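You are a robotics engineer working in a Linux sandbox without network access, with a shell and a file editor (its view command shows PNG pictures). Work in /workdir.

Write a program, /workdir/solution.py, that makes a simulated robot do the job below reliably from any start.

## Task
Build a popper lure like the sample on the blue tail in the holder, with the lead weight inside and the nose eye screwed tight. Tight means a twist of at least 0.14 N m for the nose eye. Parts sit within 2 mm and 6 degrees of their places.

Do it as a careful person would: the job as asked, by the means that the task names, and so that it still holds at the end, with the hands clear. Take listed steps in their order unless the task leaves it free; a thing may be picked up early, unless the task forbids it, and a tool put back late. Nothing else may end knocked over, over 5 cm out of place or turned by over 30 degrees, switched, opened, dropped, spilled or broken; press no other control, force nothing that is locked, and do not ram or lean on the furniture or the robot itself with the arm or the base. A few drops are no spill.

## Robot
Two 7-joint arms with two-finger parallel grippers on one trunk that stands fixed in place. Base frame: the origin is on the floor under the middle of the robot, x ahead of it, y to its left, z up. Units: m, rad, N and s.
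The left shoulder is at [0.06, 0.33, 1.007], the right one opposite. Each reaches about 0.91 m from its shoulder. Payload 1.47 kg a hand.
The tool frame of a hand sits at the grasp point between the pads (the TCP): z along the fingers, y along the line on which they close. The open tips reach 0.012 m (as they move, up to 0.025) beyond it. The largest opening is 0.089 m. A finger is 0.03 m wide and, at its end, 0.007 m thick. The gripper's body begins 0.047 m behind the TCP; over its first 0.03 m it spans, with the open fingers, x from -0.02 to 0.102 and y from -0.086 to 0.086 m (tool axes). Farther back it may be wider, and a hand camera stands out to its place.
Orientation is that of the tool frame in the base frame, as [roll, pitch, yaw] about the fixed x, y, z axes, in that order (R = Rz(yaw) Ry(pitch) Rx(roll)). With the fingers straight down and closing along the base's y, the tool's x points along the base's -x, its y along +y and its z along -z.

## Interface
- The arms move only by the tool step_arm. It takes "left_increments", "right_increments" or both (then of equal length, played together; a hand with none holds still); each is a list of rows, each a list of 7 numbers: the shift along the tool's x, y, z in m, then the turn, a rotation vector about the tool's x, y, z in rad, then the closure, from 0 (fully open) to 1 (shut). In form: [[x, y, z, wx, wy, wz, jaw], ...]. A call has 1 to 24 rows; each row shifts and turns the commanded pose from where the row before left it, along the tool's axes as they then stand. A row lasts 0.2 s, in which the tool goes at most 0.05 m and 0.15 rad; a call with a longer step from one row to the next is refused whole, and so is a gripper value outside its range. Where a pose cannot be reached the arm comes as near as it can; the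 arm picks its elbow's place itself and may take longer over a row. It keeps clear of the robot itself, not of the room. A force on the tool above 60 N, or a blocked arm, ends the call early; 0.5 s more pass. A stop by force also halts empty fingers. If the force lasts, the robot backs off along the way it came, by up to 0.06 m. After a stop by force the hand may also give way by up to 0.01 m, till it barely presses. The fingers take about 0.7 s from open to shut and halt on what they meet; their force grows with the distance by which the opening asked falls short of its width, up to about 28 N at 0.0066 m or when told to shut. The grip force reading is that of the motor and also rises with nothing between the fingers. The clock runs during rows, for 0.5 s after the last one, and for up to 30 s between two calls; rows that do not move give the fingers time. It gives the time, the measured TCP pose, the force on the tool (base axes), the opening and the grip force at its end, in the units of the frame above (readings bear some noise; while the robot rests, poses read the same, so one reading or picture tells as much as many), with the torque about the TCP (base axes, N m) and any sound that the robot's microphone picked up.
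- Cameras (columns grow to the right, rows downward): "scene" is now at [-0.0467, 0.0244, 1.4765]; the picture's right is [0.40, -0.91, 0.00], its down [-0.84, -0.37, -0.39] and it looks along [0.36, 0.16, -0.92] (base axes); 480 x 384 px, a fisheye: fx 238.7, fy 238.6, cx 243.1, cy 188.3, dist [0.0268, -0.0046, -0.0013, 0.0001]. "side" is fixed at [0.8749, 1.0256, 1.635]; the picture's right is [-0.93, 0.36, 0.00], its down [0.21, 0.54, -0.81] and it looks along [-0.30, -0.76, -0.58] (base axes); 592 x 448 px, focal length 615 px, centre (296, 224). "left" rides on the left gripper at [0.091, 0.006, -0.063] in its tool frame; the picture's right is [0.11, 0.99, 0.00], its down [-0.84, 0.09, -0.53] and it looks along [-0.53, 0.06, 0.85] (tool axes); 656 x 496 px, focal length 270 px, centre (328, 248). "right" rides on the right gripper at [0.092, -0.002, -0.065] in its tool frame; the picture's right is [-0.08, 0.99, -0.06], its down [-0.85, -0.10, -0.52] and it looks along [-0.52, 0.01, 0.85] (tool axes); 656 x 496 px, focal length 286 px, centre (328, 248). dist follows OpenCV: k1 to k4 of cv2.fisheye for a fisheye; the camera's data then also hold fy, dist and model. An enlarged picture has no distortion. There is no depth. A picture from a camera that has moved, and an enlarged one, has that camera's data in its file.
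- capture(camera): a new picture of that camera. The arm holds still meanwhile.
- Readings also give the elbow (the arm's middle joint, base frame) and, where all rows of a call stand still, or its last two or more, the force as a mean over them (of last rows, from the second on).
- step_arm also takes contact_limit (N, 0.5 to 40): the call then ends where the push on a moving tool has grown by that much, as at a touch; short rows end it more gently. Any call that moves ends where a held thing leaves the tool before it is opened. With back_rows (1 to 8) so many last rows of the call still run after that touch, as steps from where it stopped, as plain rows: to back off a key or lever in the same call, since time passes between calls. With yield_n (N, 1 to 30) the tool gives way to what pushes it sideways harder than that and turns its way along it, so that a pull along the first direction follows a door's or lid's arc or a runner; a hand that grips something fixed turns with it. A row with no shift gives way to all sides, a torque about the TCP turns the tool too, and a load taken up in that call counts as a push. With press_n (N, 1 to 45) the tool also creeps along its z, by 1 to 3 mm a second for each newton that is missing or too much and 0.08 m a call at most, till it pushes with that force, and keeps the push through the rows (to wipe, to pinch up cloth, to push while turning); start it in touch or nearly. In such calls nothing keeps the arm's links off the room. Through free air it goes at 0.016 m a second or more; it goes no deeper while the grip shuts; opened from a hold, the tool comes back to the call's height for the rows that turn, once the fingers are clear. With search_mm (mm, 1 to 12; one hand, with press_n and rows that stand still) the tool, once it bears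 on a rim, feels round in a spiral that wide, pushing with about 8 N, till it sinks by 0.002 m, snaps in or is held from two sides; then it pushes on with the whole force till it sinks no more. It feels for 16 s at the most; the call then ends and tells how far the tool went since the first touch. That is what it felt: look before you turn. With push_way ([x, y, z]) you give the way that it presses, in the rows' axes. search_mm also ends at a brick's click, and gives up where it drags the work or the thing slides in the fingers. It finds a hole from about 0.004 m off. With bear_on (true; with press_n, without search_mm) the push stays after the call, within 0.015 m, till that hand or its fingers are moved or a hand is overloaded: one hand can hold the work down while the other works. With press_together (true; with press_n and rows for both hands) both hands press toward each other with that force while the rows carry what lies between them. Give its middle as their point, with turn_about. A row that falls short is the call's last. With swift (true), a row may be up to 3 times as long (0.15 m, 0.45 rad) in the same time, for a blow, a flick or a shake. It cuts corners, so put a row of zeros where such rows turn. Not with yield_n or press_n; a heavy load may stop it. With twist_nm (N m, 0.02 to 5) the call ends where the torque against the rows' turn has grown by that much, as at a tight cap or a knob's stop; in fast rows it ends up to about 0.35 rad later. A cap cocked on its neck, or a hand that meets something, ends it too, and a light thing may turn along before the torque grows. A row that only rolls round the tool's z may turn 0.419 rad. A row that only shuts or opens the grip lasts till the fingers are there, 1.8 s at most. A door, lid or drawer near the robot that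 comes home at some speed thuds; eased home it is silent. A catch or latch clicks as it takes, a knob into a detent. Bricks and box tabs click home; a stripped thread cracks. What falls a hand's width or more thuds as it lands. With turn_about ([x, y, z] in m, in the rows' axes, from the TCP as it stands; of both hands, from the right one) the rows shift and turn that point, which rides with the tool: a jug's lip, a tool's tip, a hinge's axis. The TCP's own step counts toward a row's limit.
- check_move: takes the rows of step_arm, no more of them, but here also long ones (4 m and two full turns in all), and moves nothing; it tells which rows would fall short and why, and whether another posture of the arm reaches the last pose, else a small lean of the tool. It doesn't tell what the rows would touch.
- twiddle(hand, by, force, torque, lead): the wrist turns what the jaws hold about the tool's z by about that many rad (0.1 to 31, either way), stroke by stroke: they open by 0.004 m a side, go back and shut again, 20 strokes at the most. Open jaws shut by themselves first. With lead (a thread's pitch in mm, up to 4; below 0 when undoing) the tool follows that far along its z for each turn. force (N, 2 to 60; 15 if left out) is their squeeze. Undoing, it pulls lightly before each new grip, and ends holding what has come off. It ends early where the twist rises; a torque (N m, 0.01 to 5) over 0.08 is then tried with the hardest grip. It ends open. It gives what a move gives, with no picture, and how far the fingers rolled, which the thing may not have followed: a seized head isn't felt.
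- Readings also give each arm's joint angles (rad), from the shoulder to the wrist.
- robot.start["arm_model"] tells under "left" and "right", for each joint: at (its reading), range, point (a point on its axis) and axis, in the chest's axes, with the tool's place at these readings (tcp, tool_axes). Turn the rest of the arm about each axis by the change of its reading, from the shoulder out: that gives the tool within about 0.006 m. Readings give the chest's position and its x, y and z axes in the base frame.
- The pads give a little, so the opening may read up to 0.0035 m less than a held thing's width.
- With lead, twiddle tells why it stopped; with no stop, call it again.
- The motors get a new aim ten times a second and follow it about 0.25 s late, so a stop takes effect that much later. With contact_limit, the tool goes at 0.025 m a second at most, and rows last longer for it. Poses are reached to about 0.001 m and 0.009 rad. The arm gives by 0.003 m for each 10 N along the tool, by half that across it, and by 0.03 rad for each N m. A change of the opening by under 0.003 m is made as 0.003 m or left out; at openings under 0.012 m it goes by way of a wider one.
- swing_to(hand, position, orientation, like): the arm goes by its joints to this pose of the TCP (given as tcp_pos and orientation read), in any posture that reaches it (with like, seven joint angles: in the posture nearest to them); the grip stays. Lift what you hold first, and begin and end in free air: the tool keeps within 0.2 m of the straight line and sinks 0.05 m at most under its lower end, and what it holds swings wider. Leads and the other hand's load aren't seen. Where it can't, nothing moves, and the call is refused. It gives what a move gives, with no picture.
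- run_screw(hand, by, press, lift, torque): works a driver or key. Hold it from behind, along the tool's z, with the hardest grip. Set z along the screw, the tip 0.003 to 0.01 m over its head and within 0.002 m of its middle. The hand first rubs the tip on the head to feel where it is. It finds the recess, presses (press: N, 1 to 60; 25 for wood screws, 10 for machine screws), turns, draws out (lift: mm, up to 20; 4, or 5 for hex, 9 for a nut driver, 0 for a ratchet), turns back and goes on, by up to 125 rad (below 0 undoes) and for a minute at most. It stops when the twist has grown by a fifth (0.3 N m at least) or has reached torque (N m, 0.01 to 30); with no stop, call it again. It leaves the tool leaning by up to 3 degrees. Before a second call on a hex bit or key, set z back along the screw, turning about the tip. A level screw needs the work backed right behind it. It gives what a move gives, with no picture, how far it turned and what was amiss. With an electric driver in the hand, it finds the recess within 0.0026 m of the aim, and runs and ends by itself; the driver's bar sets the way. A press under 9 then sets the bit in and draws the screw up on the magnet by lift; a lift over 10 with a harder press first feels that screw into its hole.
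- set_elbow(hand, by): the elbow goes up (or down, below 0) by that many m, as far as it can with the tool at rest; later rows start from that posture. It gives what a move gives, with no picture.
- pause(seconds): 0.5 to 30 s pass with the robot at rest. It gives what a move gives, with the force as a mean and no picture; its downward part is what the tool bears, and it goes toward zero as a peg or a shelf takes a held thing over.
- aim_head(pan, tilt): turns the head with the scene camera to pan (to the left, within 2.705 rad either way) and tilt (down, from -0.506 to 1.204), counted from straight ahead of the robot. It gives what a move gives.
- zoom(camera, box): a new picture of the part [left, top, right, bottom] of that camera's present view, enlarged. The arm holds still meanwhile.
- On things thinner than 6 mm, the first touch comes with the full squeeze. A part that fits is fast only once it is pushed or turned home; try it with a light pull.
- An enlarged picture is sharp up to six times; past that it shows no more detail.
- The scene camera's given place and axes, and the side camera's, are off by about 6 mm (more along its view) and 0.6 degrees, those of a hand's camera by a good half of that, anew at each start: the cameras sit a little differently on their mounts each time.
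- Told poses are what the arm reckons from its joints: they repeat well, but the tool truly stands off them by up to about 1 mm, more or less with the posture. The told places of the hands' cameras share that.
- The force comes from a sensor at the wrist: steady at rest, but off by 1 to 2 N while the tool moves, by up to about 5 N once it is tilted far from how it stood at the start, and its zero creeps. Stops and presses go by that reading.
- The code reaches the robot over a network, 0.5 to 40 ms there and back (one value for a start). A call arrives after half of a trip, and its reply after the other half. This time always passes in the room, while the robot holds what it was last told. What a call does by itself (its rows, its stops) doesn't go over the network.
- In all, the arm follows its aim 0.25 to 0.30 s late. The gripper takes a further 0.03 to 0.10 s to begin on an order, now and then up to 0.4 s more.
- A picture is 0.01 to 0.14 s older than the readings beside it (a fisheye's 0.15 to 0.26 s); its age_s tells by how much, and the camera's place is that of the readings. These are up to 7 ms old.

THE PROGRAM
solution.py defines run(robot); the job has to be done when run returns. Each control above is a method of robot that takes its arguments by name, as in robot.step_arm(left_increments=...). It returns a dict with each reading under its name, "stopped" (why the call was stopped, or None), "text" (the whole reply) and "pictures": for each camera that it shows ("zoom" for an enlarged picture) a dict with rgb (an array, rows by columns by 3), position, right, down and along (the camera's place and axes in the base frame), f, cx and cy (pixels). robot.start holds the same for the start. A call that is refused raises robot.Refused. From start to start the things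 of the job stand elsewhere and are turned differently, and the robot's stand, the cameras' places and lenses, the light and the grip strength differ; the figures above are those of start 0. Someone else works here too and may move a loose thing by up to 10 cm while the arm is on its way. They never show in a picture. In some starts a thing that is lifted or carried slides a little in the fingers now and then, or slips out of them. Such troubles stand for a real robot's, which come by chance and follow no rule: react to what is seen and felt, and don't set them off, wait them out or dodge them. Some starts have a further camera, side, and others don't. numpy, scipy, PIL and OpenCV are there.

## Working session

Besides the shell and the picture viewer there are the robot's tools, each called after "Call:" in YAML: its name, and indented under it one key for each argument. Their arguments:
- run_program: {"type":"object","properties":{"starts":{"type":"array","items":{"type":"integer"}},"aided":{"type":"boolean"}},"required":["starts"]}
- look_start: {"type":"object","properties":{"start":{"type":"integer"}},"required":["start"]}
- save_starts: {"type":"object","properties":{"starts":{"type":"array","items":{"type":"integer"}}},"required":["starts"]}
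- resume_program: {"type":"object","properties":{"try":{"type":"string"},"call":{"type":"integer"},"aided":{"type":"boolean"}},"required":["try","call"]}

Start 0 reads:
time: 0.0
left_tcp_pos: [0.4188, 0.4096, 1.0949]
left_orientation: [-3.141, 0.0, -3.141]
left_contact_force: [0.0, -0.1, 0.1]
left_ft_torque: [0.01, 0.0, 0.0]
left_gripper_width: 0.0889
left_grasp_force: 0.0
left_joint angles: [-1.122, -0.513, 0.675, 2.03, 0.312, 1.529, 2.615]
left_elbow: [0.0431, 0.2181, 1.2819]
right_tcp_pos: [0.4574, -0.0705, 1.1657]
right_orientation: [-3.141, 0.0, 3.141]
right_contact_force: [0.1, 0.0, 0.0]
right_ft_torque: [0.0, 0.01, 0.0]
right_gripper_width: 0.0889
right_grasp_force: 0.1
right_joint angles: [0.415, 0.051, 0.169, 1.41, -0.009, 1.682, -2.557]
right_elbow: [0.1171, -0.295, 1.2969]
chest position: [-0.0001, -0.0, 1.0069]
chest axes: [[1.0, -0.0001, 0.0], [0.0001, 1.0, 0.0], [0.0, 0.0, 1.0]]
head pan, tilt: [0.417, 1.169]
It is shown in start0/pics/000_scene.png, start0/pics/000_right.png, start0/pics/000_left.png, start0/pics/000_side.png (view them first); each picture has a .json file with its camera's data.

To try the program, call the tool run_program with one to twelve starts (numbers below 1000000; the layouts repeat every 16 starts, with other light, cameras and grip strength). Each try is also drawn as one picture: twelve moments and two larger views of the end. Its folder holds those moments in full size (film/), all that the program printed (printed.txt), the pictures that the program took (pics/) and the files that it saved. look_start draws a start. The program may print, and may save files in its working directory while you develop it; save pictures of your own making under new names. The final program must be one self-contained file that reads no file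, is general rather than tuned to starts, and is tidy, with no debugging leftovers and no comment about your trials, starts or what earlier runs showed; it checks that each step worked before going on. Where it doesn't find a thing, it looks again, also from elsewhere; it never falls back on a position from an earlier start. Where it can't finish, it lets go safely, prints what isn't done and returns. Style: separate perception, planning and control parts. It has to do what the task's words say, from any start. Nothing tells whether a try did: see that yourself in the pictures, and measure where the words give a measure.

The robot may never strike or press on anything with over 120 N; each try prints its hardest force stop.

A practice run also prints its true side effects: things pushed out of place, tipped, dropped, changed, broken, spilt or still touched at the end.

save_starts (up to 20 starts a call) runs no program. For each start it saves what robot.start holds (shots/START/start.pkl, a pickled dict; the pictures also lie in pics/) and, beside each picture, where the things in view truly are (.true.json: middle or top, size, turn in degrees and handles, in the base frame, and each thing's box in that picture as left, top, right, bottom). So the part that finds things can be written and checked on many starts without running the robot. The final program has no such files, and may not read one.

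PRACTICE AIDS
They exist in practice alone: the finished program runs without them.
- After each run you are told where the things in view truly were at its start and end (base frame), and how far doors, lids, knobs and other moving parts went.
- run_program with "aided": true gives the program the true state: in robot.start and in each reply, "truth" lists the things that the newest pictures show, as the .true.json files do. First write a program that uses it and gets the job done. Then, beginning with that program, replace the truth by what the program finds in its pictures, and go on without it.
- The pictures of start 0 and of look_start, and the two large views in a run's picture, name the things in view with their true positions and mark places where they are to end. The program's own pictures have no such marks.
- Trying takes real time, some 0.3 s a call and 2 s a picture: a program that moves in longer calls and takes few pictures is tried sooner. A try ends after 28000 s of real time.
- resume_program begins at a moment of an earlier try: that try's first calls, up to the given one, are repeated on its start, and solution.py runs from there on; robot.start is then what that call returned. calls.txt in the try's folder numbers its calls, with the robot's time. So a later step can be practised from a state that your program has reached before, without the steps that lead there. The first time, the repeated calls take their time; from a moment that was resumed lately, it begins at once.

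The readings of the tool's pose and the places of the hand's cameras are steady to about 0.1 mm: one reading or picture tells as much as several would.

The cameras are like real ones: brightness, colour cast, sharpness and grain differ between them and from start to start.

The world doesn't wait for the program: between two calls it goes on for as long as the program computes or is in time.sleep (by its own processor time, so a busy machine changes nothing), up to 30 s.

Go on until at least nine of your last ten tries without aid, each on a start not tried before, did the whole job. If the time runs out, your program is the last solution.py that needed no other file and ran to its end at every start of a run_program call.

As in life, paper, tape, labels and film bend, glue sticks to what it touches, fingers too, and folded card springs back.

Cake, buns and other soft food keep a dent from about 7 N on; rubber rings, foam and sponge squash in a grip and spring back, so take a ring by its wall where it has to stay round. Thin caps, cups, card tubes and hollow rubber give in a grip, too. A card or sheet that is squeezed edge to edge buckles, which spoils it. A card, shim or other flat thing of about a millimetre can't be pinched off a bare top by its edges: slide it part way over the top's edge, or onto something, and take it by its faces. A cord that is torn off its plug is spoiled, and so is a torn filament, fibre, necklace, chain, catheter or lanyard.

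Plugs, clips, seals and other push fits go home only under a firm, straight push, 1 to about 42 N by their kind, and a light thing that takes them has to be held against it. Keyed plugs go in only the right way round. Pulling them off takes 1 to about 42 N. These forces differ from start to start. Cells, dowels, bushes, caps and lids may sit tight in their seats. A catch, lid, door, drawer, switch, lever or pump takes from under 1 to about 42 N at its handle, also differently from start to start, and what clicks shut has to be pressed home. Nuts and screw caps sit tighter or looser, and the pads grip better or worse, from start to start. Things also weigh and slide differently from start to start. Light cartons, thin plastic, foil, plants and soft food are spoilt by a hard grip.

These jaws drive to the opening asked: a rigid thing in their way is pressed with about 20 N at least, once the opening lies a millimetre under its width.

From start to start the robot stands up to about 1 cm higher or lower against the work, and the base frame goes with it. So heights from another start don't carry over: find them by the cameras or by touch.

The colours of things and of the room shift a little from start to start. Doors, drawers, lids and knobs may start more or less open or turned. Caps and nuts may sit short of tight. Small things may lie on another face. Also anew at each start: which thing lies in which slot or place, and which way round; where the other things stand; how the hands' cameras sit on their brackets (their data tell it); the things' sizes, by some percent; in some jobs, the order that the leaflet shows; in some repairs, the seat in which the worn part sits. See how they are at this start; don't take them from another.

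```bash
cd /workdir; ls -laR . | head -50; cat start0/pics/*.json; nproc; python3 -V
```

```text
.:
total 16
drwxr-xr-x  4 agent agent 4096 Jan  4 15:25 .
drwxr-xr-x 22 root  root  4096 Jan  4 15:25 ..
drwxr-xr-x  2 agent agent 4096 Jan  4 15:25 pics
drwxr-xr-x  3 agent agent 4096 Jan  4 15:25 start0

./pics:
total 8
drwxr-xr-x 2 agent agent 4096 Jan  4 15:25 .
drwxr-xr-x 4 agent agent 4096 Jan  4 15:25 ..

./start0:
total 12
drwxr-xr-x 3 agent agent 4096 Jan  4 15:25 .
drwxr-xr-x 4 agent agent 4096 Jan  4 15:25 ..
drwxr-xr-x 2 agent agent 4096 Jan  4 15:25 pics

./start0/pics:
total 1660
drwxr-xr-x 2 agent agent   4096 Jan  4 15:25 .
drwxr-xr-x 3 agent agent   4096 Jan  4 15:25 ..
-rw-r--r-- 1 agent agent    196 Jan  1  1970 000_left.json
-rw-r--r-- 1 agent agent 462012 Jan  1  1970 000_left.png
-rw-r--r-- 1 agent agent    198 Jan  1  1970 000_right.json
-rw-r--r-- 1 agent agent 463981 Jan  1  1970 000_right.png
-rw-r--r-- 1 agent agent    275 Jan  1  1970 000_scene.json
-rw-r--r-- 1 agent agent 307497 Jan  1  1970 000_scene.png
-rw-r--r-- 1 agent agent    196 Jan  1  1970 000_side.json
-rw-r--r-- 1 agent agent 430661 Jan  1  1970 000_side.png
{"position": [0.328, 0.4148, 1.1566], "right": [-0.1097, 0.994, 0.0037], "down": [0.8404, 0.0907, 0.5343], "along": [0.5308, 0.0616, -0.8453], "f": 269.9, "cx": 328.0, "cy": 248.0, "age_s": 0.045}{"position": [0.3675, -0.0735, 1.2298], "right": [0.0836, 0.9947, 0.0589], "down": [0.8491, -0.102, 0.5183], "along": [0.5216, 0.0067, -0.8532], "f": 286.1, "cx": 328.0, "cy": 248.0, "age_s": 0.024}{"position": [-0.0467, 0.0244, 1.4765], "right": [0.4044, -0.9146, 0.0], "down": [-0.8418, -0.3722, -0.3909], "along": [0.3575, 0.1581, -0.9204], "f": 238.7, "cx": 243.1, "cy": 188.3, "fy": 238.6, "dist": [0.0268, -0.0046, -0.0013, 0.0001], "model":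 "fisheye", "age_s": 0.19}{"position": [0.8749, 1.0256, 1.635], "right": [-0.9313, 0.3641, 0.0], "down": [0.2124, 0.5431, -0.8123], "along": [-0.2958, -0.7566, -0.5832], "f": 615.4, "cx": 296.0, "cy": 224.0, "age_s": 0.11}2
Python 3.13.15
```

View /workdir/start0/pics/000_scene.png

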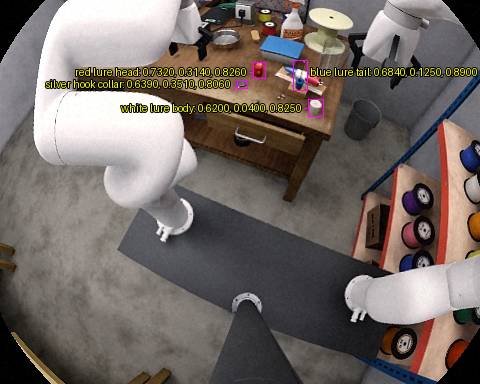

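View /workdir/start0/pics/000_right.png

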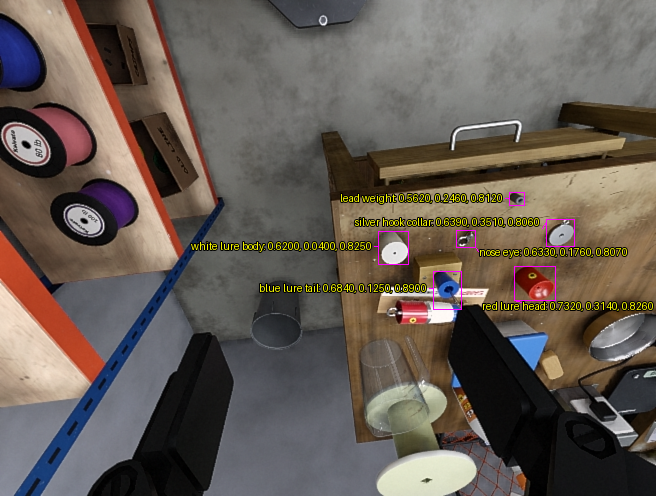

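View /workdir/start0/pics/000_left.png

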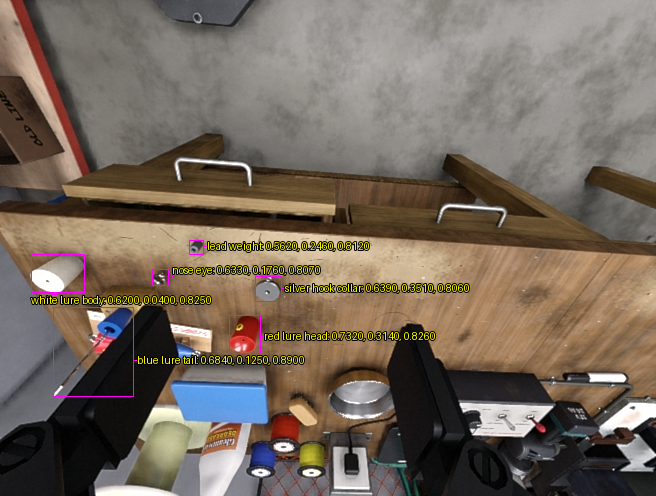

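View /workdir/start0/pics/000_side.png

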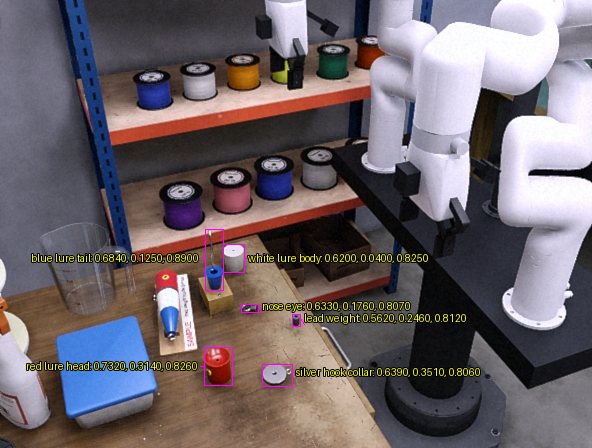

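Call:
save_starts:
  starts: [0,1,2,3,4,5,6,7,8,9,10,11,12,13,14,15,16,17,18,19]

```text
shots/0: start.pkl, pics/000_scene.true.json, pics/000_right.true.json, pics/000_left.true.json, pics/000_side.true.json
shots/1: start.pkl, pics/000_scene.true.json, pics/000_right.true.json, pics/000_left.true.json, pics/000_side.true.json
shots/2: start.pkl, pics/000_scene.true.json, pics/000_right.true.json, pics/000_left.true.json, pics/000_side.true.json
shots/3: start.pkl, pics/000_scene.true.json, pics/000_right.true.json, pics/000_left.true.json, pics/000_side.true.json
shots/4: start.pkl, pics/000_scene.true.json, pics/000_right.true.json, pics/000_left.true.json, pics/000_side.true.json
shots/5: start.pkl, pics/000_scene.true.json, pics/000_right.true.json, pics/000_left.true.json, pics/000_side.true.json
shots/6: start.pkl, pics/000_scene.true.json, pics/000_right.true.json, pics/000_left.true.json, pics/000_side.true.json
shots/7: start.pkl, pics/000_scene.true.json, pics/000_right.true.json, pics/000_left.true.json, pics/000_side.true.json
shots/8: start.pkl, pics/000_scene.true.json, pics/000_right.true.json, pics/000_left.true.json, pics/000_side.true.json
shots/9: start.pkl, pics/000_scene.true.json, pics/000_right.true.json, pics/000_left.true.json, pics/000_side.true.json
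shots/10: start.pkl, pics/000_scene.true.json, pics/000_right.true.json, pics/000_left.true.json, pics/000_side.true.json
shots/11: start.pkl, pics/000_scene.true.json, pics/000_right.true.json, pics/000_left.true.json, pics/000_side.true.json
shots/12: start.pkl, pics/000_scene.true.json, pics/000_right.true.json, pics/000_left.true.json, pics/000_side.true.json
shots/13: start.pkl, pics/000_scene.true.json, pics/000_right.true.json, pics/000_left.true.json, pics/000_side.true.json
shots/14: start.pkl, pics/000_scene.true.json, pics/000_right.true.json, pics/000_left.true.json, pics/000_side.true.json
shots/15: start.pkl, pics/000_scene.true.json, pics/000_right.true.json, pics/000_left.true.json, pics/000_side.true.json
shots/16: start.pkl, pics/000_scene.true.json, pics/000_right.true.json, pics/000_left.true.json, pics/000_side.true.json
shots/17: start.pkl, pics/000_scene.true.json, pics/000_right.true.json, pics/000_left.true.json, pics/000_side.true.json
shots/18: start.pkl, pics/000_scene.true.json, pics/000_right.true.json, pics/000_left.true.json, pics/000_side.true.json
shots/19: start.pkl, pics/000_scene.true.json, pics/000_right.true.json, pics/000_left.true.json, pics/000_side.true.json
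```

```bash
cd /workdir; ls -R shots | head -40; cat shots/0/pics/*.true.json
```

```text
shots:
0
1
10
11
12
13
14
15
16
17
18
19
2
3
4
5
6
7
8
9

shots/0:
pics
start.pkl

shots/0/pics:
000_left.json
000_left.png
000_left.true.json
000_right.json
000_right.png
000_right.true.json
000_scene.json
000_scene.png
000_scene.true.json
000_side.json
000_side.png
000_side.true.json

{"time_s": 0.0, "things": [{"name": "lead weight", "centre": [0.562, 0.246, 0.812], "size": [0.014, 0.014, 0.02], "yaw": -33.0, "tilt": 0, "foot_top_z": [0.802, 0.822], "box": [189, 240, 203, 254]}, {"name": "white lure body", "centre": [0.62, 0.04, 0.825], "size": [0.042, 0.042, 0.045], "yaw": 171.0, "tilt": 0, "foot_top_z": [0.802, 0.847], "box": [31, 254, 84, 292]}, {"name": "silver hook collar", "centre": [0.639, 0.351, 0.806], "size": [0.052, 0.042, 0.008], "yaw": 175.0, "tilt": 0, "foot_top_z": [0.802, 0.81], "box": [255, 276, 281, 301]}, {"name": "red lure head", "centre": [0.732, 0.314, 0.826], "size": [0.045, 0.045, 0.048], "yaw": -65.0, "tilt": 0, "foot_top_z": [0.802, 0.85], "box": [229, 315, 260, 353]}, {"name": "nose eye", "centre": [0.633, 0.176, 0.807], "size": [0.022, 0.014, 0.033], "yaw": 55.0, "tilt": 100, "foot_top_z": [0.797, 0.817], "box": [152, 269, 168, 285]}, {"name": "blue lure tail", "centre": [0.684, 0.125, 0.89], "size": [0.035, 0.035, 0.17], "yaw": -89.0, "tilt": 0, "foot_top_z": [0.805, 0.975], "box": [53, 307, 133, 396]}]}{"time_s": 0.0, "things": [{"name": "lead weight", "centre": [0.562, 0.246, 0.812], "size": [0.014, 0.014, 0.02], "yaw": -33.0, "tilt": 0, "foot_top_z": [0.802, 0.822], "box": [509, 192, 524, 205]}, {"name": "white lure body", "centre": [0.62, 0.04, 0.825], "size": [0.042, 0.042, 0.045], "yaw": 171.0, "tilt": 0, "foot_top_z": [0.802, 0.847], "box": [378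, 231, 408, 264]}, {"name": "silver hook collar", "centre": [0.639, 0.351, 0.806], "size": [0.052, 0.042, 0.008], "yaw": 175.0, "tilt": 0, "foot_top_z": [0.802, 0.81], "box": [546, 219, 574, 246]}, {"name": "red lure head", "centre": [0.732, 0.314, 0.826], "size": [0.045, 0.045, 0.048], "yaw": -65.0, "tilt": 0, "foot_top_z": [0.802, 0.85], "box": [514, 266, 555, 300]}, {"name": "nose eye", "centre": [0.633, 0.176, 0.807], "size": [0.022, 0.014, 0.033], "yaw": 55.0, "tilt": 100, "foot_top_z": [0.797, 0.817], "box": [456, 230, 475, 247]}, {"name": "blue lure tail", "centre": [0.684, 0.125, 0.89], "size": [0.035, 0.035, 0.17], "yaw": -89.0, "tilt": 0, "foot_top_z": [0.805, 0.975], "box": [433, 271, 461, 309]}]}{"time_s": 0.0, "things": [{"name": "lead weight", "centre": [0.562, 0.246, 0.812], "size": [0.014, 0.014, 0.02], "yaw": -33.0, "tilt": 0, "foot_top_z": [0.802, 0.822]}, {"name": "white lure body", "centre": [0.62, 0.04, 0.825], "size": [0.042, 0.042, 0.045], "yaw": 171.0, "tilt": 0, "foot_top_z": [0.802, 0.847], "box": [308, 99, 323, 116]}, {"name": "silver hook collar", "centre": [0.639, 0.351, 0.806], "size": [0.052, 0.042, 0.008], "yaw": 175.0, "tilt": 0, "foot_top_z": [0.802, 0.81], "box": [237, 80, 247, 88]}, {"name": "red lure head", "centre": [0.732, 0.314, 0.826], "size": [0.045, 0.045, 0.048], "yaw": -65.0, "tilt": 0, "foot_top_z": [0.802, 0.85], "box": [253, 62, 265, 78]}, {"name": "nose eye", "centre": [0.633, 0.176, 0.807], "size": [0.022, 0.014, 0.033], "yaw": 55.0, "tilt": 100, "foot_top_z": [0.797, 0.817]}, {"name": "blue lure tail", "centre": [0.684, 0.125, 0.89], "size": [0.035, 0.035, 0.17], "yaw": -89.0, "tilt": 0, "foot_top_z": [0.805, 0.975], "box": [293, 60, 307, 90]}]}{"time_s": 0.0, "things": [{"name": "lead weight", "centre": [0.562, 0.246, 0.812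], "size": [0.014, 0.014, 0.02], "yaw": -33.0, "tilt": 0, "foot_top_z": [0.802, 0.822], "box": [292, 314, 300, 326]}, {"name": "white lure body", "centre": [0.62, 0.04, 0.825], "size": [0.042, 0.042, 0.045], "yaw": 171.0, "tilt": 0, "foot_top_z": [0.802, 0.847], "box": [223, 244, 244, 272]}, {"name": "silver hook collar", "centre": [0.639, 0.351, 0.806], "size": [0.052, 0.042, 0.008], "yaw": 175.0, "tilt": 0, "foot_top_z": [0.802, 0.81], "box": [262, 364, 292, 386]}, {"name": "red lure head", "centre": [0.732, 0.314, 0.826], "size": [0.045, 0.045, 0.048], "yaw": -65.0, "tilt": 0, "foot_top_z": [0.802, 0.85], "box": [204, 347, 232, 385]}, {"name": "nose eye", "centre": [0.633, 0.176, 0.807], "size": [0.022, 0.014, 0.033], "yaw": 55.0, "tilt": 100, "foot_top_z": [0.797, 0.817], "box": [241, 304, 258, 312]}, {"name": "blue lure tail", "centre": [0.684, 0.125, 0.89], "size": [0.035, 0.035, 0.17], "yaw": -89.0, "tilt": 0, "foot_top_z": [0.805, 0.975], "box": [205, 229, 223, 290]}]}
```

```bash
cd /workdir; cat > dump.py <<'E'
import json,glob,pickle,sys
import numpy as np
for s in range(20):
    th={}
    for f in glob.glob(f'shots/{s}/pics/*.true.json'):
        for t in json.load(open(f))['things']:
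            th.setdefault(t['name'],t)
            if 'box' in t: th[t['name']].setdefault('cams',[]).append(f.split('_')[-1].split('.')[0])
    st=pickle.load(open(f'shots/{s}/start.pkl','rb'))
    print(s, st['left_tcp_pos'], st['right_tcp_pos'], st['left_orientation'],st['right_orientation'], st.get('head pan, tilt'), list(st['pictures']))
    for n in sorted(th):
        t=th[n]; print('   ',n.ljust(20),t['centre'],t['size'],t['yaw'],t['tilt'],t['foot_top_z'],sorted(t.get('cams',[])), {k:v for k,v in t.items() if k not in('name','centre','size','yaw','tilt','foot_top_z','box','cams')})
print(st.keys()); print(st['text']); print(st['arm_model'])
E
python3 dump.py
```

```text
0 [0.4188, 0.4096, 1.0949] [0.4574, -0.0705, 1.1657] [-3.141, 0.0, -3.141] [-3.141, 0.0, 3.141] [0.417, 1.169] ['scene', 'right', 'left', 'side']
    blue lure tail       [0.684, 0.125, 0.89] [0.035, 0.035, 0.17] -89.0 0 [0.805, 0.975] ['left', 'right', 'scene', 'side'] {}
    lead weight          [0.562, 0.246, 0.812] [0.014, 0.014, 0.02] -33.0 0 [0.802, 0.822] ['left', 'right', 'side'] {}
    nose eye             [0.633, 0.176, 0.807] [0.022, 0.014, 0.033] 55.0 100 [0.797, 0.817] ['left', 'right', 'side'] {}
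    red lure head        [0.732, 0.314, 0.826] [0.045, 0.045, 0.048] -65.0 0 [0.802, 0.85] ['left', 'right', 'scene', 'side'] {}
    silver hook collar   [0.639, 0.351, 0.806] [0.052, 0.042, 0.008] 175.0 0 [0.802, 0.81] ['left', 'right', 'scene', 'side'] {}
    white lure body      [0.62, 0.04, 0.825] [0.042, 0.042, 0.045] 171.0 0 [0.802, 0.847] ['left', 'right', 'scene', 'side'] {}
1 [0.4099, 0.2162, 1.1246] [0.3693, -0.1278, 1.1348] [3.141, 0.0, -3.139] [3.142, 0.002, -3.14] [-0.024, 0.777] ['scene', 'right', 'left', 'side']
    blue lure tail       [0.697, 0.042, 0.881] [0.035, 0.035, 0.17] -89.0 0 [0.796, 0.966] ['left', 'right', 'scene', 'side'] {}
    lead weight          [0.703, 0.148, 0.803] [0.014, 0.014, 0.02] -109.0 0 [0.793, 0.813] ['left', 'side'] {}
    nose eye             [0.572, -0.084, 0.798] [0.022, 0.014, 0.033] 79.0 100 [0.789, 0.808] ['left', 'right', 'side'] {}
    red lure head        [0.59, -0.01, 0.817] [0.045, 0.045, 0.048] -119.0 0 [0.793, 0.841] ['left', 'right', 'scene', 'side'] {}
    silver hook collar   [0.621, 0.088, 0.797] [0.052, 0.042, 0.008] -102.0 0 [0.793, 0.801] ['left', 'right', 'scene', 'side'] {}
    white lure body      [0.637, 0.184, 0.816] [0.042, 0.042, 0.045] -162.0 0 [0.793, 0.838] ['left', 'right', 'scene', 'side'] {}
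2 [0.3591, 0.1567, 1.105] [0.4494, -0.2451, 1.0906] [3.141, 0.0, 3.141] [-3.142, 0.0, -3.141] [-0.063, 0.979] ['scene', 'right', 'left', 'side']
    blue lure tail       [0.686, -0.022, 0.889] [0.035, 0.035, 0.17] -88.0 0 [0.804, 0.974] ['left', 'right', 'scene', 'side'] {}
    lead weight          [0.713, 0.147, 0.811] [0.014, 0.014, 0.02] 79.0 0 [0.801, 0.821] ['left', 'right', 'side'] {}
    nose eye             [0.574, 0.044, 0.806] [0.022, 0.014, 0.033] -31.0 100 [0.797, 0.816] ['left', 'right', 'side'] {}
    red lure head        [0.655, -0.154, 0.825] [0.045, 0.045, 0.048] -21.0 0 [0.801, 0.849] ['left', 'right', 'scene', 'side'] {}
    silver hook collar   [0.672, 0.086, 0.805] [0.052, 0.042, 0.008] -172.0 0 [0.801, 0.809] ['left', 'right', 'scene', 'side'] {}
    white lure body      [0.581, -0.16, 0.824] [0.042, 0.042, 0.045] 137.0 0 [0.801, 0.846] ['left', 'right', 'scene', 'side'] {}
3 [0.4016, 0.2291, 1.0977] [0.3192, -0.0312, 1.136] [3.14, 0.0, 3.142] [3.141, 0.0, -3.142] [0.433, 0.436] ['scene', 'right', 'left', 'side']
    blue lure tail       [0.639, 0.073, 0.889] [0.035, 0.035, 0.17] -88.0 0 [0.804, 0.974] ['left', 'right', 'scene', 'side'] {}
    large lead pyramid sinker [0.533, 0.219, 0.675] [0.029, 0.068, 0.031] 83.0 2 [0.658, 0.692] ['left', 'right'] {}
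    lead weight          [0.511, 0.235, 0.811] [0.014, 0.014, 0.02] 0.0 0 [0.801, 0.821] ['left', 'right', 'side'] {}
    nose eye             [0.544, -0.077, 0.806] [0.022, 0.014, 0.033] 40.0 100 [0.797, 0.816] ['left', 'right', 'scene', 'side'] {}
    red lure head        [0.593, 0.268, 0.825] [0.045, 0.045, 0.048] -13.0 0 [0.801, 0.849] ['left', 'right', 'scene', 'side'] {}
    silver hook collar   [0.612, 0.156, 0.805] [0.052, 0.042, 0.008] 178.0 0 [0.801, 0.809] ['left', 'right', 'scene', 'side'] {}
    white lure body      [0.537, 0.082, 0.824] [0.042, 0.042, 0.045] -58.0 0 [0.801, 0.846] ['left', 'right', 'scene', 'side'] {}
4 [0.3533, 0.169, 1.1508] [0.3572, -0.1598, 1.1854] [3.14, -0.002, -3.14] [-3.142, 0.0, -3.142] [-0.129, 0.878] ['scene', 'right', 'left', 'side']
    blue lure tail       [0.62, -0.065, 0.884] [0.035, 0.035, 0.17] -93.0 0 [0.799, 0.969] ['left', 'right', 'scene', 'side'] {}
    lead weight          [0.526, 0.161, 0.806] [0.014, 0.014, 0.02] 103.0 0 [0.796, 0.816] ['left', 'right', 'side'] {}
    nose eye             [0.584, 0.093, 0.801] [0.022, 0.014, 0.033] -167.0 100 [0.792, 0.811] ['left', 'right', 'side'] {}
    red lure head        [0.514, -0.177, 0.82] [0.045, 0.045, 0.048] -52.0 0 [0.796, 0.844] ['left', 'right', 'scene', 'side'] {}
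    silver hook collar   [0.574, 0.039, 0.8] [0.052, 0.042, 0.008] 10.0 0 [0.796, 0.804] ['left', 'right', 'scene', 'side'] {}
    white lure body      [0.637, -0.129, 0.819] [0.042, 0.042, 0.045] 49.0 0 [0.796, 0.841] ['left', 'right', 'scene', 'side'] {}
5 [0.3707, 0.277, 1.1181] [0.3866, -0.0632, 1.0891] [-3.14, 0.0, -3.142] [3.141, 0.0, 3.141] [-0.136, 1.007] ['scene', 'right', 'left', 'side']
    blue lure tail       [0.619, 0.081, 0.879] [0.035, 0.035, 0.17] -83.0 0 [0.794, 0.964] ['left', 'right', 'scene', 'side'] {}
    lead weight          [0.514, 0.032, 0.801] [0.014, 0.014, 0.02] -34.0 0 [0.791, 0.811] ['left', 'right', 'side'] {}
    nose eye             [0.642, -0.049, 0.796] [0.022, 0.014, 0.033] 76.0 100 [0.786, 0.806] ['left', 'right', 'side'] {}
    red lure head        [0.552, 0.215, 0.815] [0.045, 0.045, 0.048] -38.0 0 [0.791, 0.839] ['left', 'right', 'scene', 'side'] {}
    silver hook collar   [0.623, 0.262, 0.795] [0.052, 0.042, 0.008] 102.0 0 [0.791, 0.799] ['left', 'right', 'scene', 'side'] {}
    white lure body      [0.506, 0.135, 0.814] [0.042, 0.042, 0.045] -46.0 0 [0.791, 0.836] ['left', 'right', 'scene', 'side'] {}
6 [0.328, 0.2136, 1.1602] [0.3184, -0.0411, 1.1725] [-3.14, 0.0, -3.142] [-3.14, 0.0, 3.142] [0.145, 0.803] ['scene', 'right', 'left', 'side']
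    lead weight          [0.519, 0.081, 0.809] [0.014, 0.014, 0.02] 120.0 0 [0.799, 0.819] ['left', 'right', 'side'] {}
    nose eye             [0.545, 0.045, 0.804] [0.022, 0.014, 0.033] -153.0 100 [0.795, 0.814] ['left', 'right', 'side'] {}
    red lure head        [0.66, 0.254, 0.823] [0.045, 0.045, 0.048] 3.0 0 [0.799, 0.847] ['left', 'right', 'scene', 'side'] {}
    silver hook collar   [0.528, 0.207, 0.803] [0.052, 0.042, 0.008] 84.0 0 [0.799, 0.807] ['left', 'right', 'scene', 'side'] {}
    white lure body      [0.529, -0.015, 0.822] [0.042, 0.042, 0.045] 11.0 0 [0.799, 0.844] ['left', 'right', 'scene', 'side'] {}
7 [0.3329, 0.2067, 1.1344] [0.3755, -0.1107, 1.0829] [-3.141, 0.0, 3.141] [3.142, -0.002, -3.141] [0.178, 0.766] ['scene', 'right', 'left', 'side']
    blue lure tail       [0.652, 0.072, 0.88] [0.035, 0.035, 0.17] -89.0 0 [0.795, 0.965] ['left', 'right', 'scene', 'side'] {}
    lead weight          [0.58, 0.038, 0.802] [0.014, 0.014, 0.02] -28.0 0 [0.792, 0.812] ['left', 'right', 'side'] {}
    nose eye             [0.535, 0.041, 0.797] [0.022, 0.014, 0.033] -156.0 100 [0.787, 0.806] ['left', 'right', 'side'] {}
    red lure head        [0.636, 0.207, 0.816] [0.045, 0.045, 0.048] 88.0 0 [0.792, 0.84] ['left', 'right', 'scene', 'side'] {}
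    silver hook collar   [0.571, 0.172, 0.796] [0.052, 0.042, 0.008] -111.0 0 [0.792, 0.8] ['left', 'right', 'scene', 'side'] {}
    white lure body      [0.637, -0.052, 0.814] [0.042, 0.042, 0.045] -128.0 0 [0.792, 0.837] ['left', 'right', 'scene', 'side'] {}
8 [0.3992, 0.2862, 1.1269] [0.3804, -0.0942, 1.1008] [3.141, 0.002, -3.141] [3.141, 0.002, 3.142] [0.51, 0.726] ['scene', 'right', 'left', 'side']
    blue lure tail       [0.654, 0.093, 0.894] [0.035, 0.035, 0.17] -88.0 0 [0.809, 0.979] ['left', 'right', 'scene', 'side'] {}
    lead weight          [0.607, 0.325, 0.816] [0.014, 0.014, 0.02] 130.0 0 [0.806, 0.826] ['left', 'right', 'side'] {}
    nose eye             [0.696, -0.049, 0.811] [0.022, 0.014, 0.033] -68.0 100 [0.802, 0.821] ['left', 'right', 'side'] {}
    red lure head        [0.564, 0.019, 0.83] [0.045, 0.045, 0.048] 22.0 0 [0.806, 0.854] ['left', 'right', 'scene', 'side'] {}
    silver hook collar   [0.578, 0.202, 0.81] [0.052, 0.042, 0.008] 178.0 0 [0.806, 0.814] ['left', 'right', 'scene', 'side'] {}
    white lure body      [0.664, 0.014, 0.829] [0.042, 0.042, 0.045] -178.0 0 [0.806, 0.851] ['left', 'right', 'scene', 'side'] {}
9 [0.3246, 0.2185, 1.166] [0.3864, -0.0633, 1.1722] [-3.142, 0.0, -3.141] [-3.14, -0.002, -3.141] [0.143, 0.757] ['scene', 'right', 'left', 'side']
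    lead weight          [0.71, 0.236, 0.8] [0.014, 0.014, 0.02] 3.0 0 [0.79, 0.81] ['left', 'right', 'side'] {}
    nose eye             [0.651, 0.337, 0.795] [0.022, 0.014, 0.033] 111.0 100 [0.786, 0.805] ['left', 'right', 'side'] {}
    red lure head        [0.642, 0.26, 0.814] [0.045, 0.045, 0.048] -88.0 0 [0.79, 0.838] ['left', 'right', 'scene', 'side'] {}
    silver hook collar   [0.705, 0.049, 0.794] [0.052, 0.042, 0.008] 169.0 0 [0.79, 0.798] ['left', 'right', 'scene', 'side'] {}
    white lure body      [0.619, 0.034, 0.813] [0.042, 0.042, 0.045] -94.0 0 [0.79, 0.835] ['left', 'right', 'scene', 'side'] {}
10 [0.3626, 0.1473, 1.1083] [0.3331, -0.2048, 1.1897] [3.14, 0.0, 3.14] [-3.14, -0.002, -3.141] [-0.052, 0.77] ['scene', 'right', 'left', 'side']
    lead weight          [0.68, -0.24, 0.81] [0.014, 0.014, 0.02] -138.0 0 [0.8, 0.82] ['left', 'right', 'side'] {}
    nose eye             [0.642, -0.131, 0.805] [0.022, 0.014, 0.033] 153.0 100 [0.795, 0.815] ['left', 'right', 'side'] {}
    red lure head        [0.712, 0.066, 0.824] [0.045, 0.045, 0.048] 10.0 0 [0.8, 0.848] ['left', 'right', 'scene', 'side'] {}
    silver hook collar   [0.603, -0.037, 0.804] [0.052, 0.042, 0.008] -75.0 0 [0.8, 0.808] ['left', 'right', 'scene', 'side'] {}
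    white lure body      [0.617, 0.159, 0.823] [0.042, 0.042, 0.045] 127.0 0 [0.8, 0.845] ['left', 'right', 'scene', 'side'] {}
11 [0.3928, 0.2444, 1.0853] [0.3594, -0.1548, 1.1361] [-3.142, 0.0, 3.14] [-3.141, 0.0, -3.141] [0.171, 0.906] ['scene', 'right', 'left', 'side']
    blue lure tail       [0.71, 0.045, 0.881] [0.035, 0.035, 0.17] -93.0 0 [0.796, 0.966] ['right', 'scene', 'side'] {}
    lead weight          [0.706, 0.138, 0.803] [0.014, 0.014, 0.02] 154.0 0 [0.793, 0.813] ['left', 'side'] {}
    nose eye             [0.641, 0.09, 0.797] [0.022, 0.014, 0.033] 67.0 100 [0.788, 0.807] ['left', 'right', 'side'] {}
    red lure head        [0.6, -0.05, 0.817] [0.045, 0.045, 0.048] 135.0 0 [0.793, 0.841] ['left', 'right', 'scene', 'side'] {}
    silver hook collar   [0.698, 0.202, 0.797] [0.052, 0.042, 0.008] 151.0 0 [0.793, 0.801] ['left', 'right', 'scene', 'side'] {}
    white lure body      [0.683, -0.061, 0.815] [0.042, 0.042, 0.045] -57.0 0 [0.793, 0.838] ['left', 'right', 'scene', 'side'] {}
12 [0.3399, 0.195, 1.1747] [0.3844, -0.0755, 1.174] [-3.142, 0.0, 3.14] [-3.141, 0.0, 3.142] [0.054, 0.784] ['scene', 'right', 'left', 'side']
    blue lure tail       [0.666, 0.033, 0.893] [0.035, 0.035, 0.17] -88.0 0 [0.808, 0.978] ['left', 'right', 'scene', 'side'] {}
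    lead weight          [0.724, -0.093, 0.814] [0.014, 0.014, 0.02] -70.0 0 [0.804, 0.824] ['right', 'side'] {}
    nose eye             [0.613, -0.028, 0.809] [0.022, 0.014, 0.033] 25.0 100 [0.8, 0.819] ['left', 'right', 'side'] {}
    red lure head        [0.607, 0.125, 0.828] [0.045, 0.045, 0.048] 87.0 0 [0.804, 0.852] ['left', 'right', 'scene', 'side'] {}
    silver hook collar   [0.654, 0.281, 0.808] [0.052, 0.042, 0.008] 172.0 0 [0.804, 0.812] ['left', 'right', 'scene', 'side'] {}
    white lure body      [0.593, 0.181, 0.827] [0.042, 0.042, 0.045] 93.0 0 [0.804, 0.849] ['left', 'right', 'scene', 'side'] {}
13 [0.3514, 0.1742, 1.1455] [0.3655, -0.1406, 1.193] [-3.142, 0.0, -3.14] [3.14, 0.004, -3.141] [-0.047, 0.75] ['scene', 'right', 'left', 'side']
    lead weight          [0.687, -0.042, 0.814] [0.014, 0.014, 0.02] -144.0 0 [0.804, 0.824] ['left', 'right', 'side'] {}
    nose eye             [0.689, -0.116, 0.809] [0.022, 0.014, 0.033] -3.0 100 [0.799, 0.819] ['right', 'side'] {}
    red lure head        [0.649, 0.121, 0.828] [0.045, 0.045, 0.048] -30.0 0 [0.804, 0.852] ['left', 'right', 'scene', 'side'] {}
    silver hook collar   [0.717, 0.19, 0.808] [0.052, 0.042, 0.008] -22.0 0 [0.804, 0.812] ['left', 'right', 'scene', 'side'] {}
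    white lure body      [0.626, -0.002, 0.827] [0.042, 0.042, 0.045] 104.0 0 [0.804, 0.849] ['left', 'right', 'scene', 'side'] {}
14 [0.3274, 0.215, 1.1478] [0.3773, -0.1056, 1.0986] [3.142, 0.0, -3.141] [-3.142, 0.0, -3.142] [0.201, 0.826] ['scene', 'right', 'left', 'side']
    blue lure tail       [0.631, 0.057, 0.887] [0.035, 0.035, 0.17] -93.0 0 [0.802, 0.972] ['left', 'right', 'scene', 'side'] {}
    lead weight          [0.577, 0.06, 0.809] [0.014, 0.014, 0.02] -135.0 0 [0.799, 0.819] ['left', 'right', 'side'] {}
    nose eye             [0.542, 0.244, 0.804] [0.022, 0.014, 0.033] 51.0 100 [0.794, 0.813] ['left', 'right', 'side'] {}
    red lure head        [0.603, 0.159, 0.823] [0.045, 0.045, 0.048] 43.0 0 [0.799, 0.847] ['left', 'right', 'scene', 'side'] {}
    silver hook collar   [0.601, -0.043, 0.803] [0.052, 0.042, 0.008] 126.0 0 [0.799, 0.807] ['left', 'right', 'scene', 'side'] {}
    white lure body      [0.508, 0.065, 0.821] [0.042, 0.042, 0.045] 50.0 0 [0.799, 0.844] ['left', 'right', 'scene', 'side'] {}
15 [0.3079, 0.2417, 1.1905] [0.3846, -0.0781, 1.1538] [3.14, 0.0, -3.142] [-3.14, 0.0, -3.136] [0.312, 0.763] ['scene', 'right', 'left', 'side']
    lead weight          [0.57, 0.191, 0.809] [0.014, 0.014, 0.02] 31.0 0 [0.799, 0.819] ['left', 'right', 'side'] {}
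    nose eye             [0.626, 0.142, 0.804] [0.022, 0.014, 0.033] 156.0 100 [0.795, 0.814] ['left', 'right', 'side'] {}
    red lure head        [0.731, 0.278, 0.823] [0.045, 0.045, 0.048] 141.0 0 [0.799, 0.847] ['left', 'right', 'scene', 'side'] {}
    silver hook collar   [0.653, 0.032, 0.803] [0.052, 0.042, 0.008] 125.0 0 [0.799, 0.807] ['left', 'right', 'scene', 'side'] {}
    white lure body      [0.689, 0.153, 0.822] [0.042, 0.042, 0.045] -166.0 0 [0.799, 0.844] ['left', 'right', 'scene', 'side'] {}
16 [0.3492, 0.3037, 1.1567] [0.4898, -0.0614, 1.1087] [3.141, 0.0, 3.141] [3.142, 0.0, 3.142] [-0.15, 0.97] ['scene', 'right', 'left', 'side']
    blue lure tail       [0.684, 0.125, 0.89] [0.035, 0.035, 0.17] -89.0 0 [0.805, 0.975] ['left', 'right', 'scene', 'side'] {}
    lead weight          [0.562, 0.246, 0.812] [0.014, 0.014, 0.02] -33.0 0 [0.802, 0.822] ['left', 'right', 'side'] {}
    lure sample          [0.769, 0.133, 0.827] [0.216, 0.066, 0.05] -99.0 0 [0.802, 0.852] ['left', 'right', 'scene', 'side'] {}
    nose eye             [0.632, 0.176, 0.807] [0.022, 0.014, 0.033] 55.0 100 [0.797, 0.817] ['left', 'right', 'side'] {}
    red lure head        [0.732, 0.314, 0.826] [0.045, 0.045, 0.048] -65.0 0 [0.802, 0.85] ['left', 'right', 'scene', 'side'] {}
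    silver hook collar   [0.639, 0.351, 0.806] [0.052, 0.042, 0.008] 175.0 0 [0.802, 0.81] ['left', 'right', 'scene', 'side'] {}
    white lure body      [0.62, 0.04, 0.825] [0.042, 0.042, 0.045] 171.0 0 [0.802, 0.847] ['left', 'right', 'scene', 'side'] {}
17 [0.3473, 0.1809, 1.155] [0.3683, -0.134, 1.0914] [3.141, 0.0, -3.14] [3.142, 0.0, -3.141] [0.237, 0.927] ['scene', 'right', 'left', 'side']
    blue lure tail       [0.697, 0.042, 0.881] [0.035, 0.035, 0.17] -89.0 0 [0.796, 0.966] ['left', 'right', 'scene', 'side'] {}
    lead weight          [0.703, 0.148, 0.803] [0.014, 0.014, 0.02] -109.0 0 [0.793, 0.813] ['left', 'side'] {}
    nose eye             [0.572, -0.084, 0.798] [0.022, 0.014, 0.033] 79.0 100 [0.789, 0.808] ['left', 'right', 'side'] {}
    red lure head        [0.59, -0.01, 0.817] [0.045, 0.045, 0.048] -119.0 0 [0.793, 0.841] ['left', 'right', 'scene', 'side'] {}
    silver hook collar   [0.621, 0.088, 0.797] [0.052, 0.042, 0.008] -102.0 0 [0.793, 0.801] ['left', 'right', 'scene', 'side'] {}
    white lure body      [0.637, 0.184, 0.816] [0.042, 0.042, 0.045] -162.0 0 [0.793, 0.838] ['left', 'right', 'scene', 'side'] {}
18 [0.3583, 0.1569, 1.1498] [0.364, -0.1454, 1.173] [3.142, -0.002, -3.14] [-3.141, 0.0, -3.142] [-0.271, 0.796] ['scene', 'right', 'left', 'side']
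    lead weight          [0.713, 0.147, 0.811] [0.014, 0.014, 0.02] 79.0 0 [0.801, 0.821] ['left', 'right', 'side'] {}
    nose eye             [0.575, 0.045, 0.806] [0.022, 0.014, 0.033] -31.0 100 [0.797, 0.816] ['left', 'right', 'side'] {}
    red lure head        [0.655, -0.154, 0.825] [0.045, 0.045, 0.048] -21.0 0 [0.801, 0.849] ['left', 'right', 'scene', 'side'] {}
    silver hook collar   [0.672, 0.086, 0.805] [0.052, 0.042, 0.008] -172.0 0 [0.801, 0.809] ['left', 'right', 'scene', 'side'] {}
    white lure body      [0.581, -0.16, 0.824] [0.042, 0.042, 0.045] 137.0 0 [0.801, 0.846] ['left', 'right', 'scene', 'side'] {}
19 [0.3073, 0.2429, 1.1908] [0.383, -0.0799, 1.1315] [3.14, 0.0, -3.141] [-3.142, 0.0, -3.14] [0.284, 0.901] ['scene', 'right', 'left', 'side']
    blue lure tail       [0.639, 0.073, 0.889] [0.035, 0.035, 0.17] -87.0 0 [0.804, 0.974] ['left', 'right', 'scene', 'side'] {}
    lead weight          [0.511, 0.235, 0.811] [0.014, 0.014, 0.02] 0.0 0 [0.801, 0.821] ['left', 'right', 'side'] {}
    nose eye             [0.545, -0.078, 0.806] [0.022, 0.014, 0.033] 40.0 100 [0.797, 0.816] ['left', 'right', 'side'] {}
    red lure head        [0.593, 0.268, 0.825] [0.045, 0.045, 0.048] -13.0 0 [0.801, 0.849] ['left', 'right', 'scene', 'side'] {}
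    silver hook collar   [0.612, 0.156, 0.805] [0.052, 0.042, 0.008] 178.0 0 [0.801, 0.809] ['left', 'right', 'scene', 'side'] {}
    white lure body      [0.536, 0.082, 0.824] [0.042, 0.042, 0.045] -58.0 0 [0.801, 0.846] ['left', 'right', 'scene', 'side'] {}
dict_keys(['stopped', 'text', 'time', 'left_tcp_pos', 'left_orientation', 'left_contact_force', 'left_ft_torque', 'left_gripper_width', 'left_grasp_force', 'left_joint angles', 'left_elbow', 'right_tcp_pos', 'right_orientation', 'right_contact_force', 'right_ft_torque', 'right_gripper_width', 'right_grasp_force', 'right_joint angles', 'right_elbow', 'chest position', 'chest axes', 'head pan, tilt', 'pictures', 'arm_model'])
time: 0.0
left_tcp_pos: [0.3073, 0.2429, 1.1908]
left_orientation: [3.14, 0.0, -3.141]
left_contact_force: [-0.1, -0.1, 0.1]
left_ft_torque: [0.01, -0.01, 0.0]
left_gripper_width: 0.0888
left_grasp_force: 0.0
left_joint angles: [0.904, -0.665, -0.3, 1.923, -0.192, 1.855, -2.531]
left_elbow: [-0.0149, 0.4499, 1.2691]
right_tcp_pos: [0.383, -0.0799, 1.1315]
right_orientation: [-3.142, 0.0, -3.14]
right_contact_force: [0.0, -0.2, 0.0]
right_ft_torque: [0.02, 0.01, 0.0]
right_gripper_width: 0.0888
right_grasp_force: 0.1
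right_joint angles: [0.728, -0.213, -0.059, 1.794, -0.012, 1.56, -2.473]
right_elbow: [0.054, -0.3391, 1.3041]
chest position: [0.0, 0.0, 1.0071]
chest axes: [[1.0, 0.0003, 0.0], [-0.0003, 1.0, 0.0], [0.0, 0.0, 1.0]]
head pan, tilt: [0.284, 0.901]
{'left': {'at': [0.90426, -0.6641, -0.29967, 1.92423, -0.19199, 1.85528, -2.52985], 'range': [[-3.05433, 3.05433], [-2.02458, 2.05949], [-3.05433, 3.05433], [-0.05236, 3.15905], [-3.05433, 3.05433], [-1.65806, 3.10669], [-3.05433, 3.05433]], 'point': [[0.06, 0.33, 0.0], [0.06, 0.33, 0.0], [-0.0517, 0.472, 0.2307], [-0.0151, 0.4505, 0.2616], [0.2451, 0.2859, 0.4306], [0.2451, 0.2859, 0.4306], [0.3074, 0.2425, 0.3336]], 'axis': [[0.0, 0.0, -1.0], [0.786, 0.6182, 0.0], [0.3811, -0.4845, -0.7874], [0.6073, 0.7733, -0.1819], [-0.7859, 0.5513, -0.2801], [0.574, 0.8189, 0.0013], [-0.0003, -0.0014, 1.0]], 'slides': [False, False, False, False, False, False, False], 'tcp': [0.3074, 0.2427, 0.1838], 'tool_axes': [[-1.0, -0.0003, -0.0003], [-0.0003, 1.0, 0.0014], [0.0003, 0.0014, -1.0]]}, 'right': {'at': [0.72728, -0.21328, -0.05864, 1.7942, -0.01187, 1.56085, -2.47243], 'range': [[-3.05433, 3.05433], [-2.02458, 2.05949], [-3.05433, 3.05433], [-0.05236, 3.15905], [-3.05433, 3.05433], [-1.65806, 3.10669], [-3.05433, 3.05433]], 'point': [[0.06, -0.33, 0.0], [0.06, -0.33, 0.0], [0.0137, -0.3712, 0.2864], [0.054, -0.3395, 0.2975], [0.3236, -0.127, 0.3714], [0.3236, -0.127, 0.3714], [0.3831, -0.0798, 0.2743]], 'axis': [[0.0, 0.0, 1.0], [-0.6648, 0.747, 0.0], [-0.1581, -0.1407, 0.9773], [-0.6209, 0.7838, 0.0124], [0.7837, 0.621, -0.0104], [-0.6211, 0.7838, 0.0005], [-0.0006, 0.0001, -1.0]], 'slides': [False, False, False, False, False, False, False], 'tcp': [0.383, -0.0798, 0.1246], 'tool_axes': [[-1.0, -0.001, 0.0006], [-0.001, 1.0, 0.0001], [-0.0006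, 0.0001, -1.0]]}}
```

```bash
cd /workdir; mkdir -p tmp; cat > mont.py <<'E'
import sys
from PIL import Image, ImageDraw
def mont(files,out,cols=4,w=None,labels=None):
    ims=[Image.open(f).convert('RGB') if isinstance(f,str) else Image.fromarray(f) for f in files]
    if w: ims=[i.resize((w,int(i.height*w/i.width)),Image.LANCZOS) for i in ims]
    W=max(i.width for i in ims);H=max(i.height for i in ims)
    rows=(len(ims)+cols-1)//cols
    M=Image.new('RGB',(W*cols,H*rows))
    for k,i in enumerate(ims):
        M.paste(i,((k%cols)*W,(k//cols)*H))
        l=labels[k] if labels else (files[k][-28:] if isinstance(files[k],str) else str(k))
        ImageDraw.Draw(M).text(((k%cols)*W+3,(k//cols)*H+3),str(l),fill=(255,255,0))
    M.save(out)
if __name__=='__main__':
    mont(sys.argv[4:],sys.argv[1],int(sys.argv[2]),int(sys.argv[3]) or None)
E
python3 mont.py tmp/side.png 4 480 $(for i in $(seq 0 15); do echo shots/$i/pics/000_side.png; done); for i in 0 1 2 3 16 17; do cat shots/$i/pics/000_left.json; echo; cat shots/$i/pics/000_right.json; echo; done
```

```text
{"position": [0.328, 0.4148, 1.1566], "right": [-0.1097, 0.994, 0.0037], "down": [0.8404, 0.0907, 0.5343], "along": [0.5308, 0.0616, -0.8453], "f": 269.9, "cx": 328.0, "cy": 248.0, "age_s": 0.045}
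{"position": [0.3675, -0.0735, 1.2298], "right": [0.0836, 0.9947, 0.0589], "down": [0.8491, -0.102, 0.5183], "along": [0.5216, 0.0067, -0.8532], "f": 286.1, "cx": 328.0, "cy": 248.0, "age_s": 0.024}
{"position": [0.3232, 0.2193, 1.1891], "right": [0.0262, 0.9997, -0.0027], "down": [0.8564, -0.021, 0.516], "along": [0.5157, -0.0158, -0.8566], "f": 314.3, "cx": 328.0, "cy": 248.0, "age_s": 0.022}
{"position": [0.2838, -0.129, 1.1969], "right": [-0.1044, 0.9945, -0.0043], "down": [0.8355, 0.0901, 0.5421], "along": [0.5395, 0.0529, -0.8404], "f": 337.5, "cx": 328.0, "cy": 248.0, "age_s": 0.019}
{"position": [0.2653, 0.1581, 1.1696], "right": [0.1145, 0.9934, -0.0038], "down": [0.8163, -0.0919, 0.5703], "along": [0.5662, -0.0684, -0.8214], "f": 275.2, "cx": 328.0, "cy": 248.0, "age_s": 0.033}
{"position": [0.3671, -0.2442, 1.1527], "right": [0.0716, 0.9953, 0.0665], "down": [0.8497, -0.0957, 0.5186], "along": [0.5224, 0.0194, -0.8525], "f": 283.4, "cx": 328.0, "cy": 248.0, "age_s": 0.033}
{"position": [0.315, 0.2314, 1.1637], "right": [-0.0184, 0.9988, 0.0453], "down": [0.8826, -0.0051, 0.4702], "along": [0.47, 0.0486, -0.8814], "f": 321.1, "cx": 328.0, "cy": 248.0, "age_s": 0.047}
{"position": [0.2318, -0.0353, 1.199], "right": [0.0336, 0.9992, 0.0208], "down": [0.8961, -0.0394, 0.4421], "along": [0.4426, 0.0038, -0.8968], "f": 296.3, "cx": 328.0, "cy": 248.0, "age_s": 0.022}
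{"position": [0.2569, 0.2968, 1.2247], "right": [-0.0066, 0.9996, -0.0276], "down": [0.8723, 0.0192, 0.4886], "along": [0.4889, -0.0209, -0.872], "f": 311.4, "cx": 328.0, "cy": 248.0, "age_s": 0.043}
{"position": [0.399, -0.0677, 1.1762], "right": [0.0713, 0.9943, 0.0789], "down": [0.8415, -0.1025, 0.5305], "along": [0.5356, 0.0285, -0.844], "f": 273.9, "cx": 328.0, "cy": 248.0, "age_s": 0.041}
{"position": [0.2614, 0.1823, 1.2219], "right": [-0.0015, 1.0, -0.0], "down": [0.844, 0.0013, 0.5363], "along": [0.5363, 0.0008, -0.844], "f": 308.7, "cx": 328.0, "cy": 248.0, "age_s": 0.065}
{"position": [0.2805, -0.1391, 1.1575], "right": [-0.0276, 0.9993, -0.0263], "down": [0.8974, 0.0363, 0.4397], "along": [0.4403, -0.0114, -0.8978], "f": 296.8, "cx": 328.0, "cy": 248.0, "age_s": 0.092}
```

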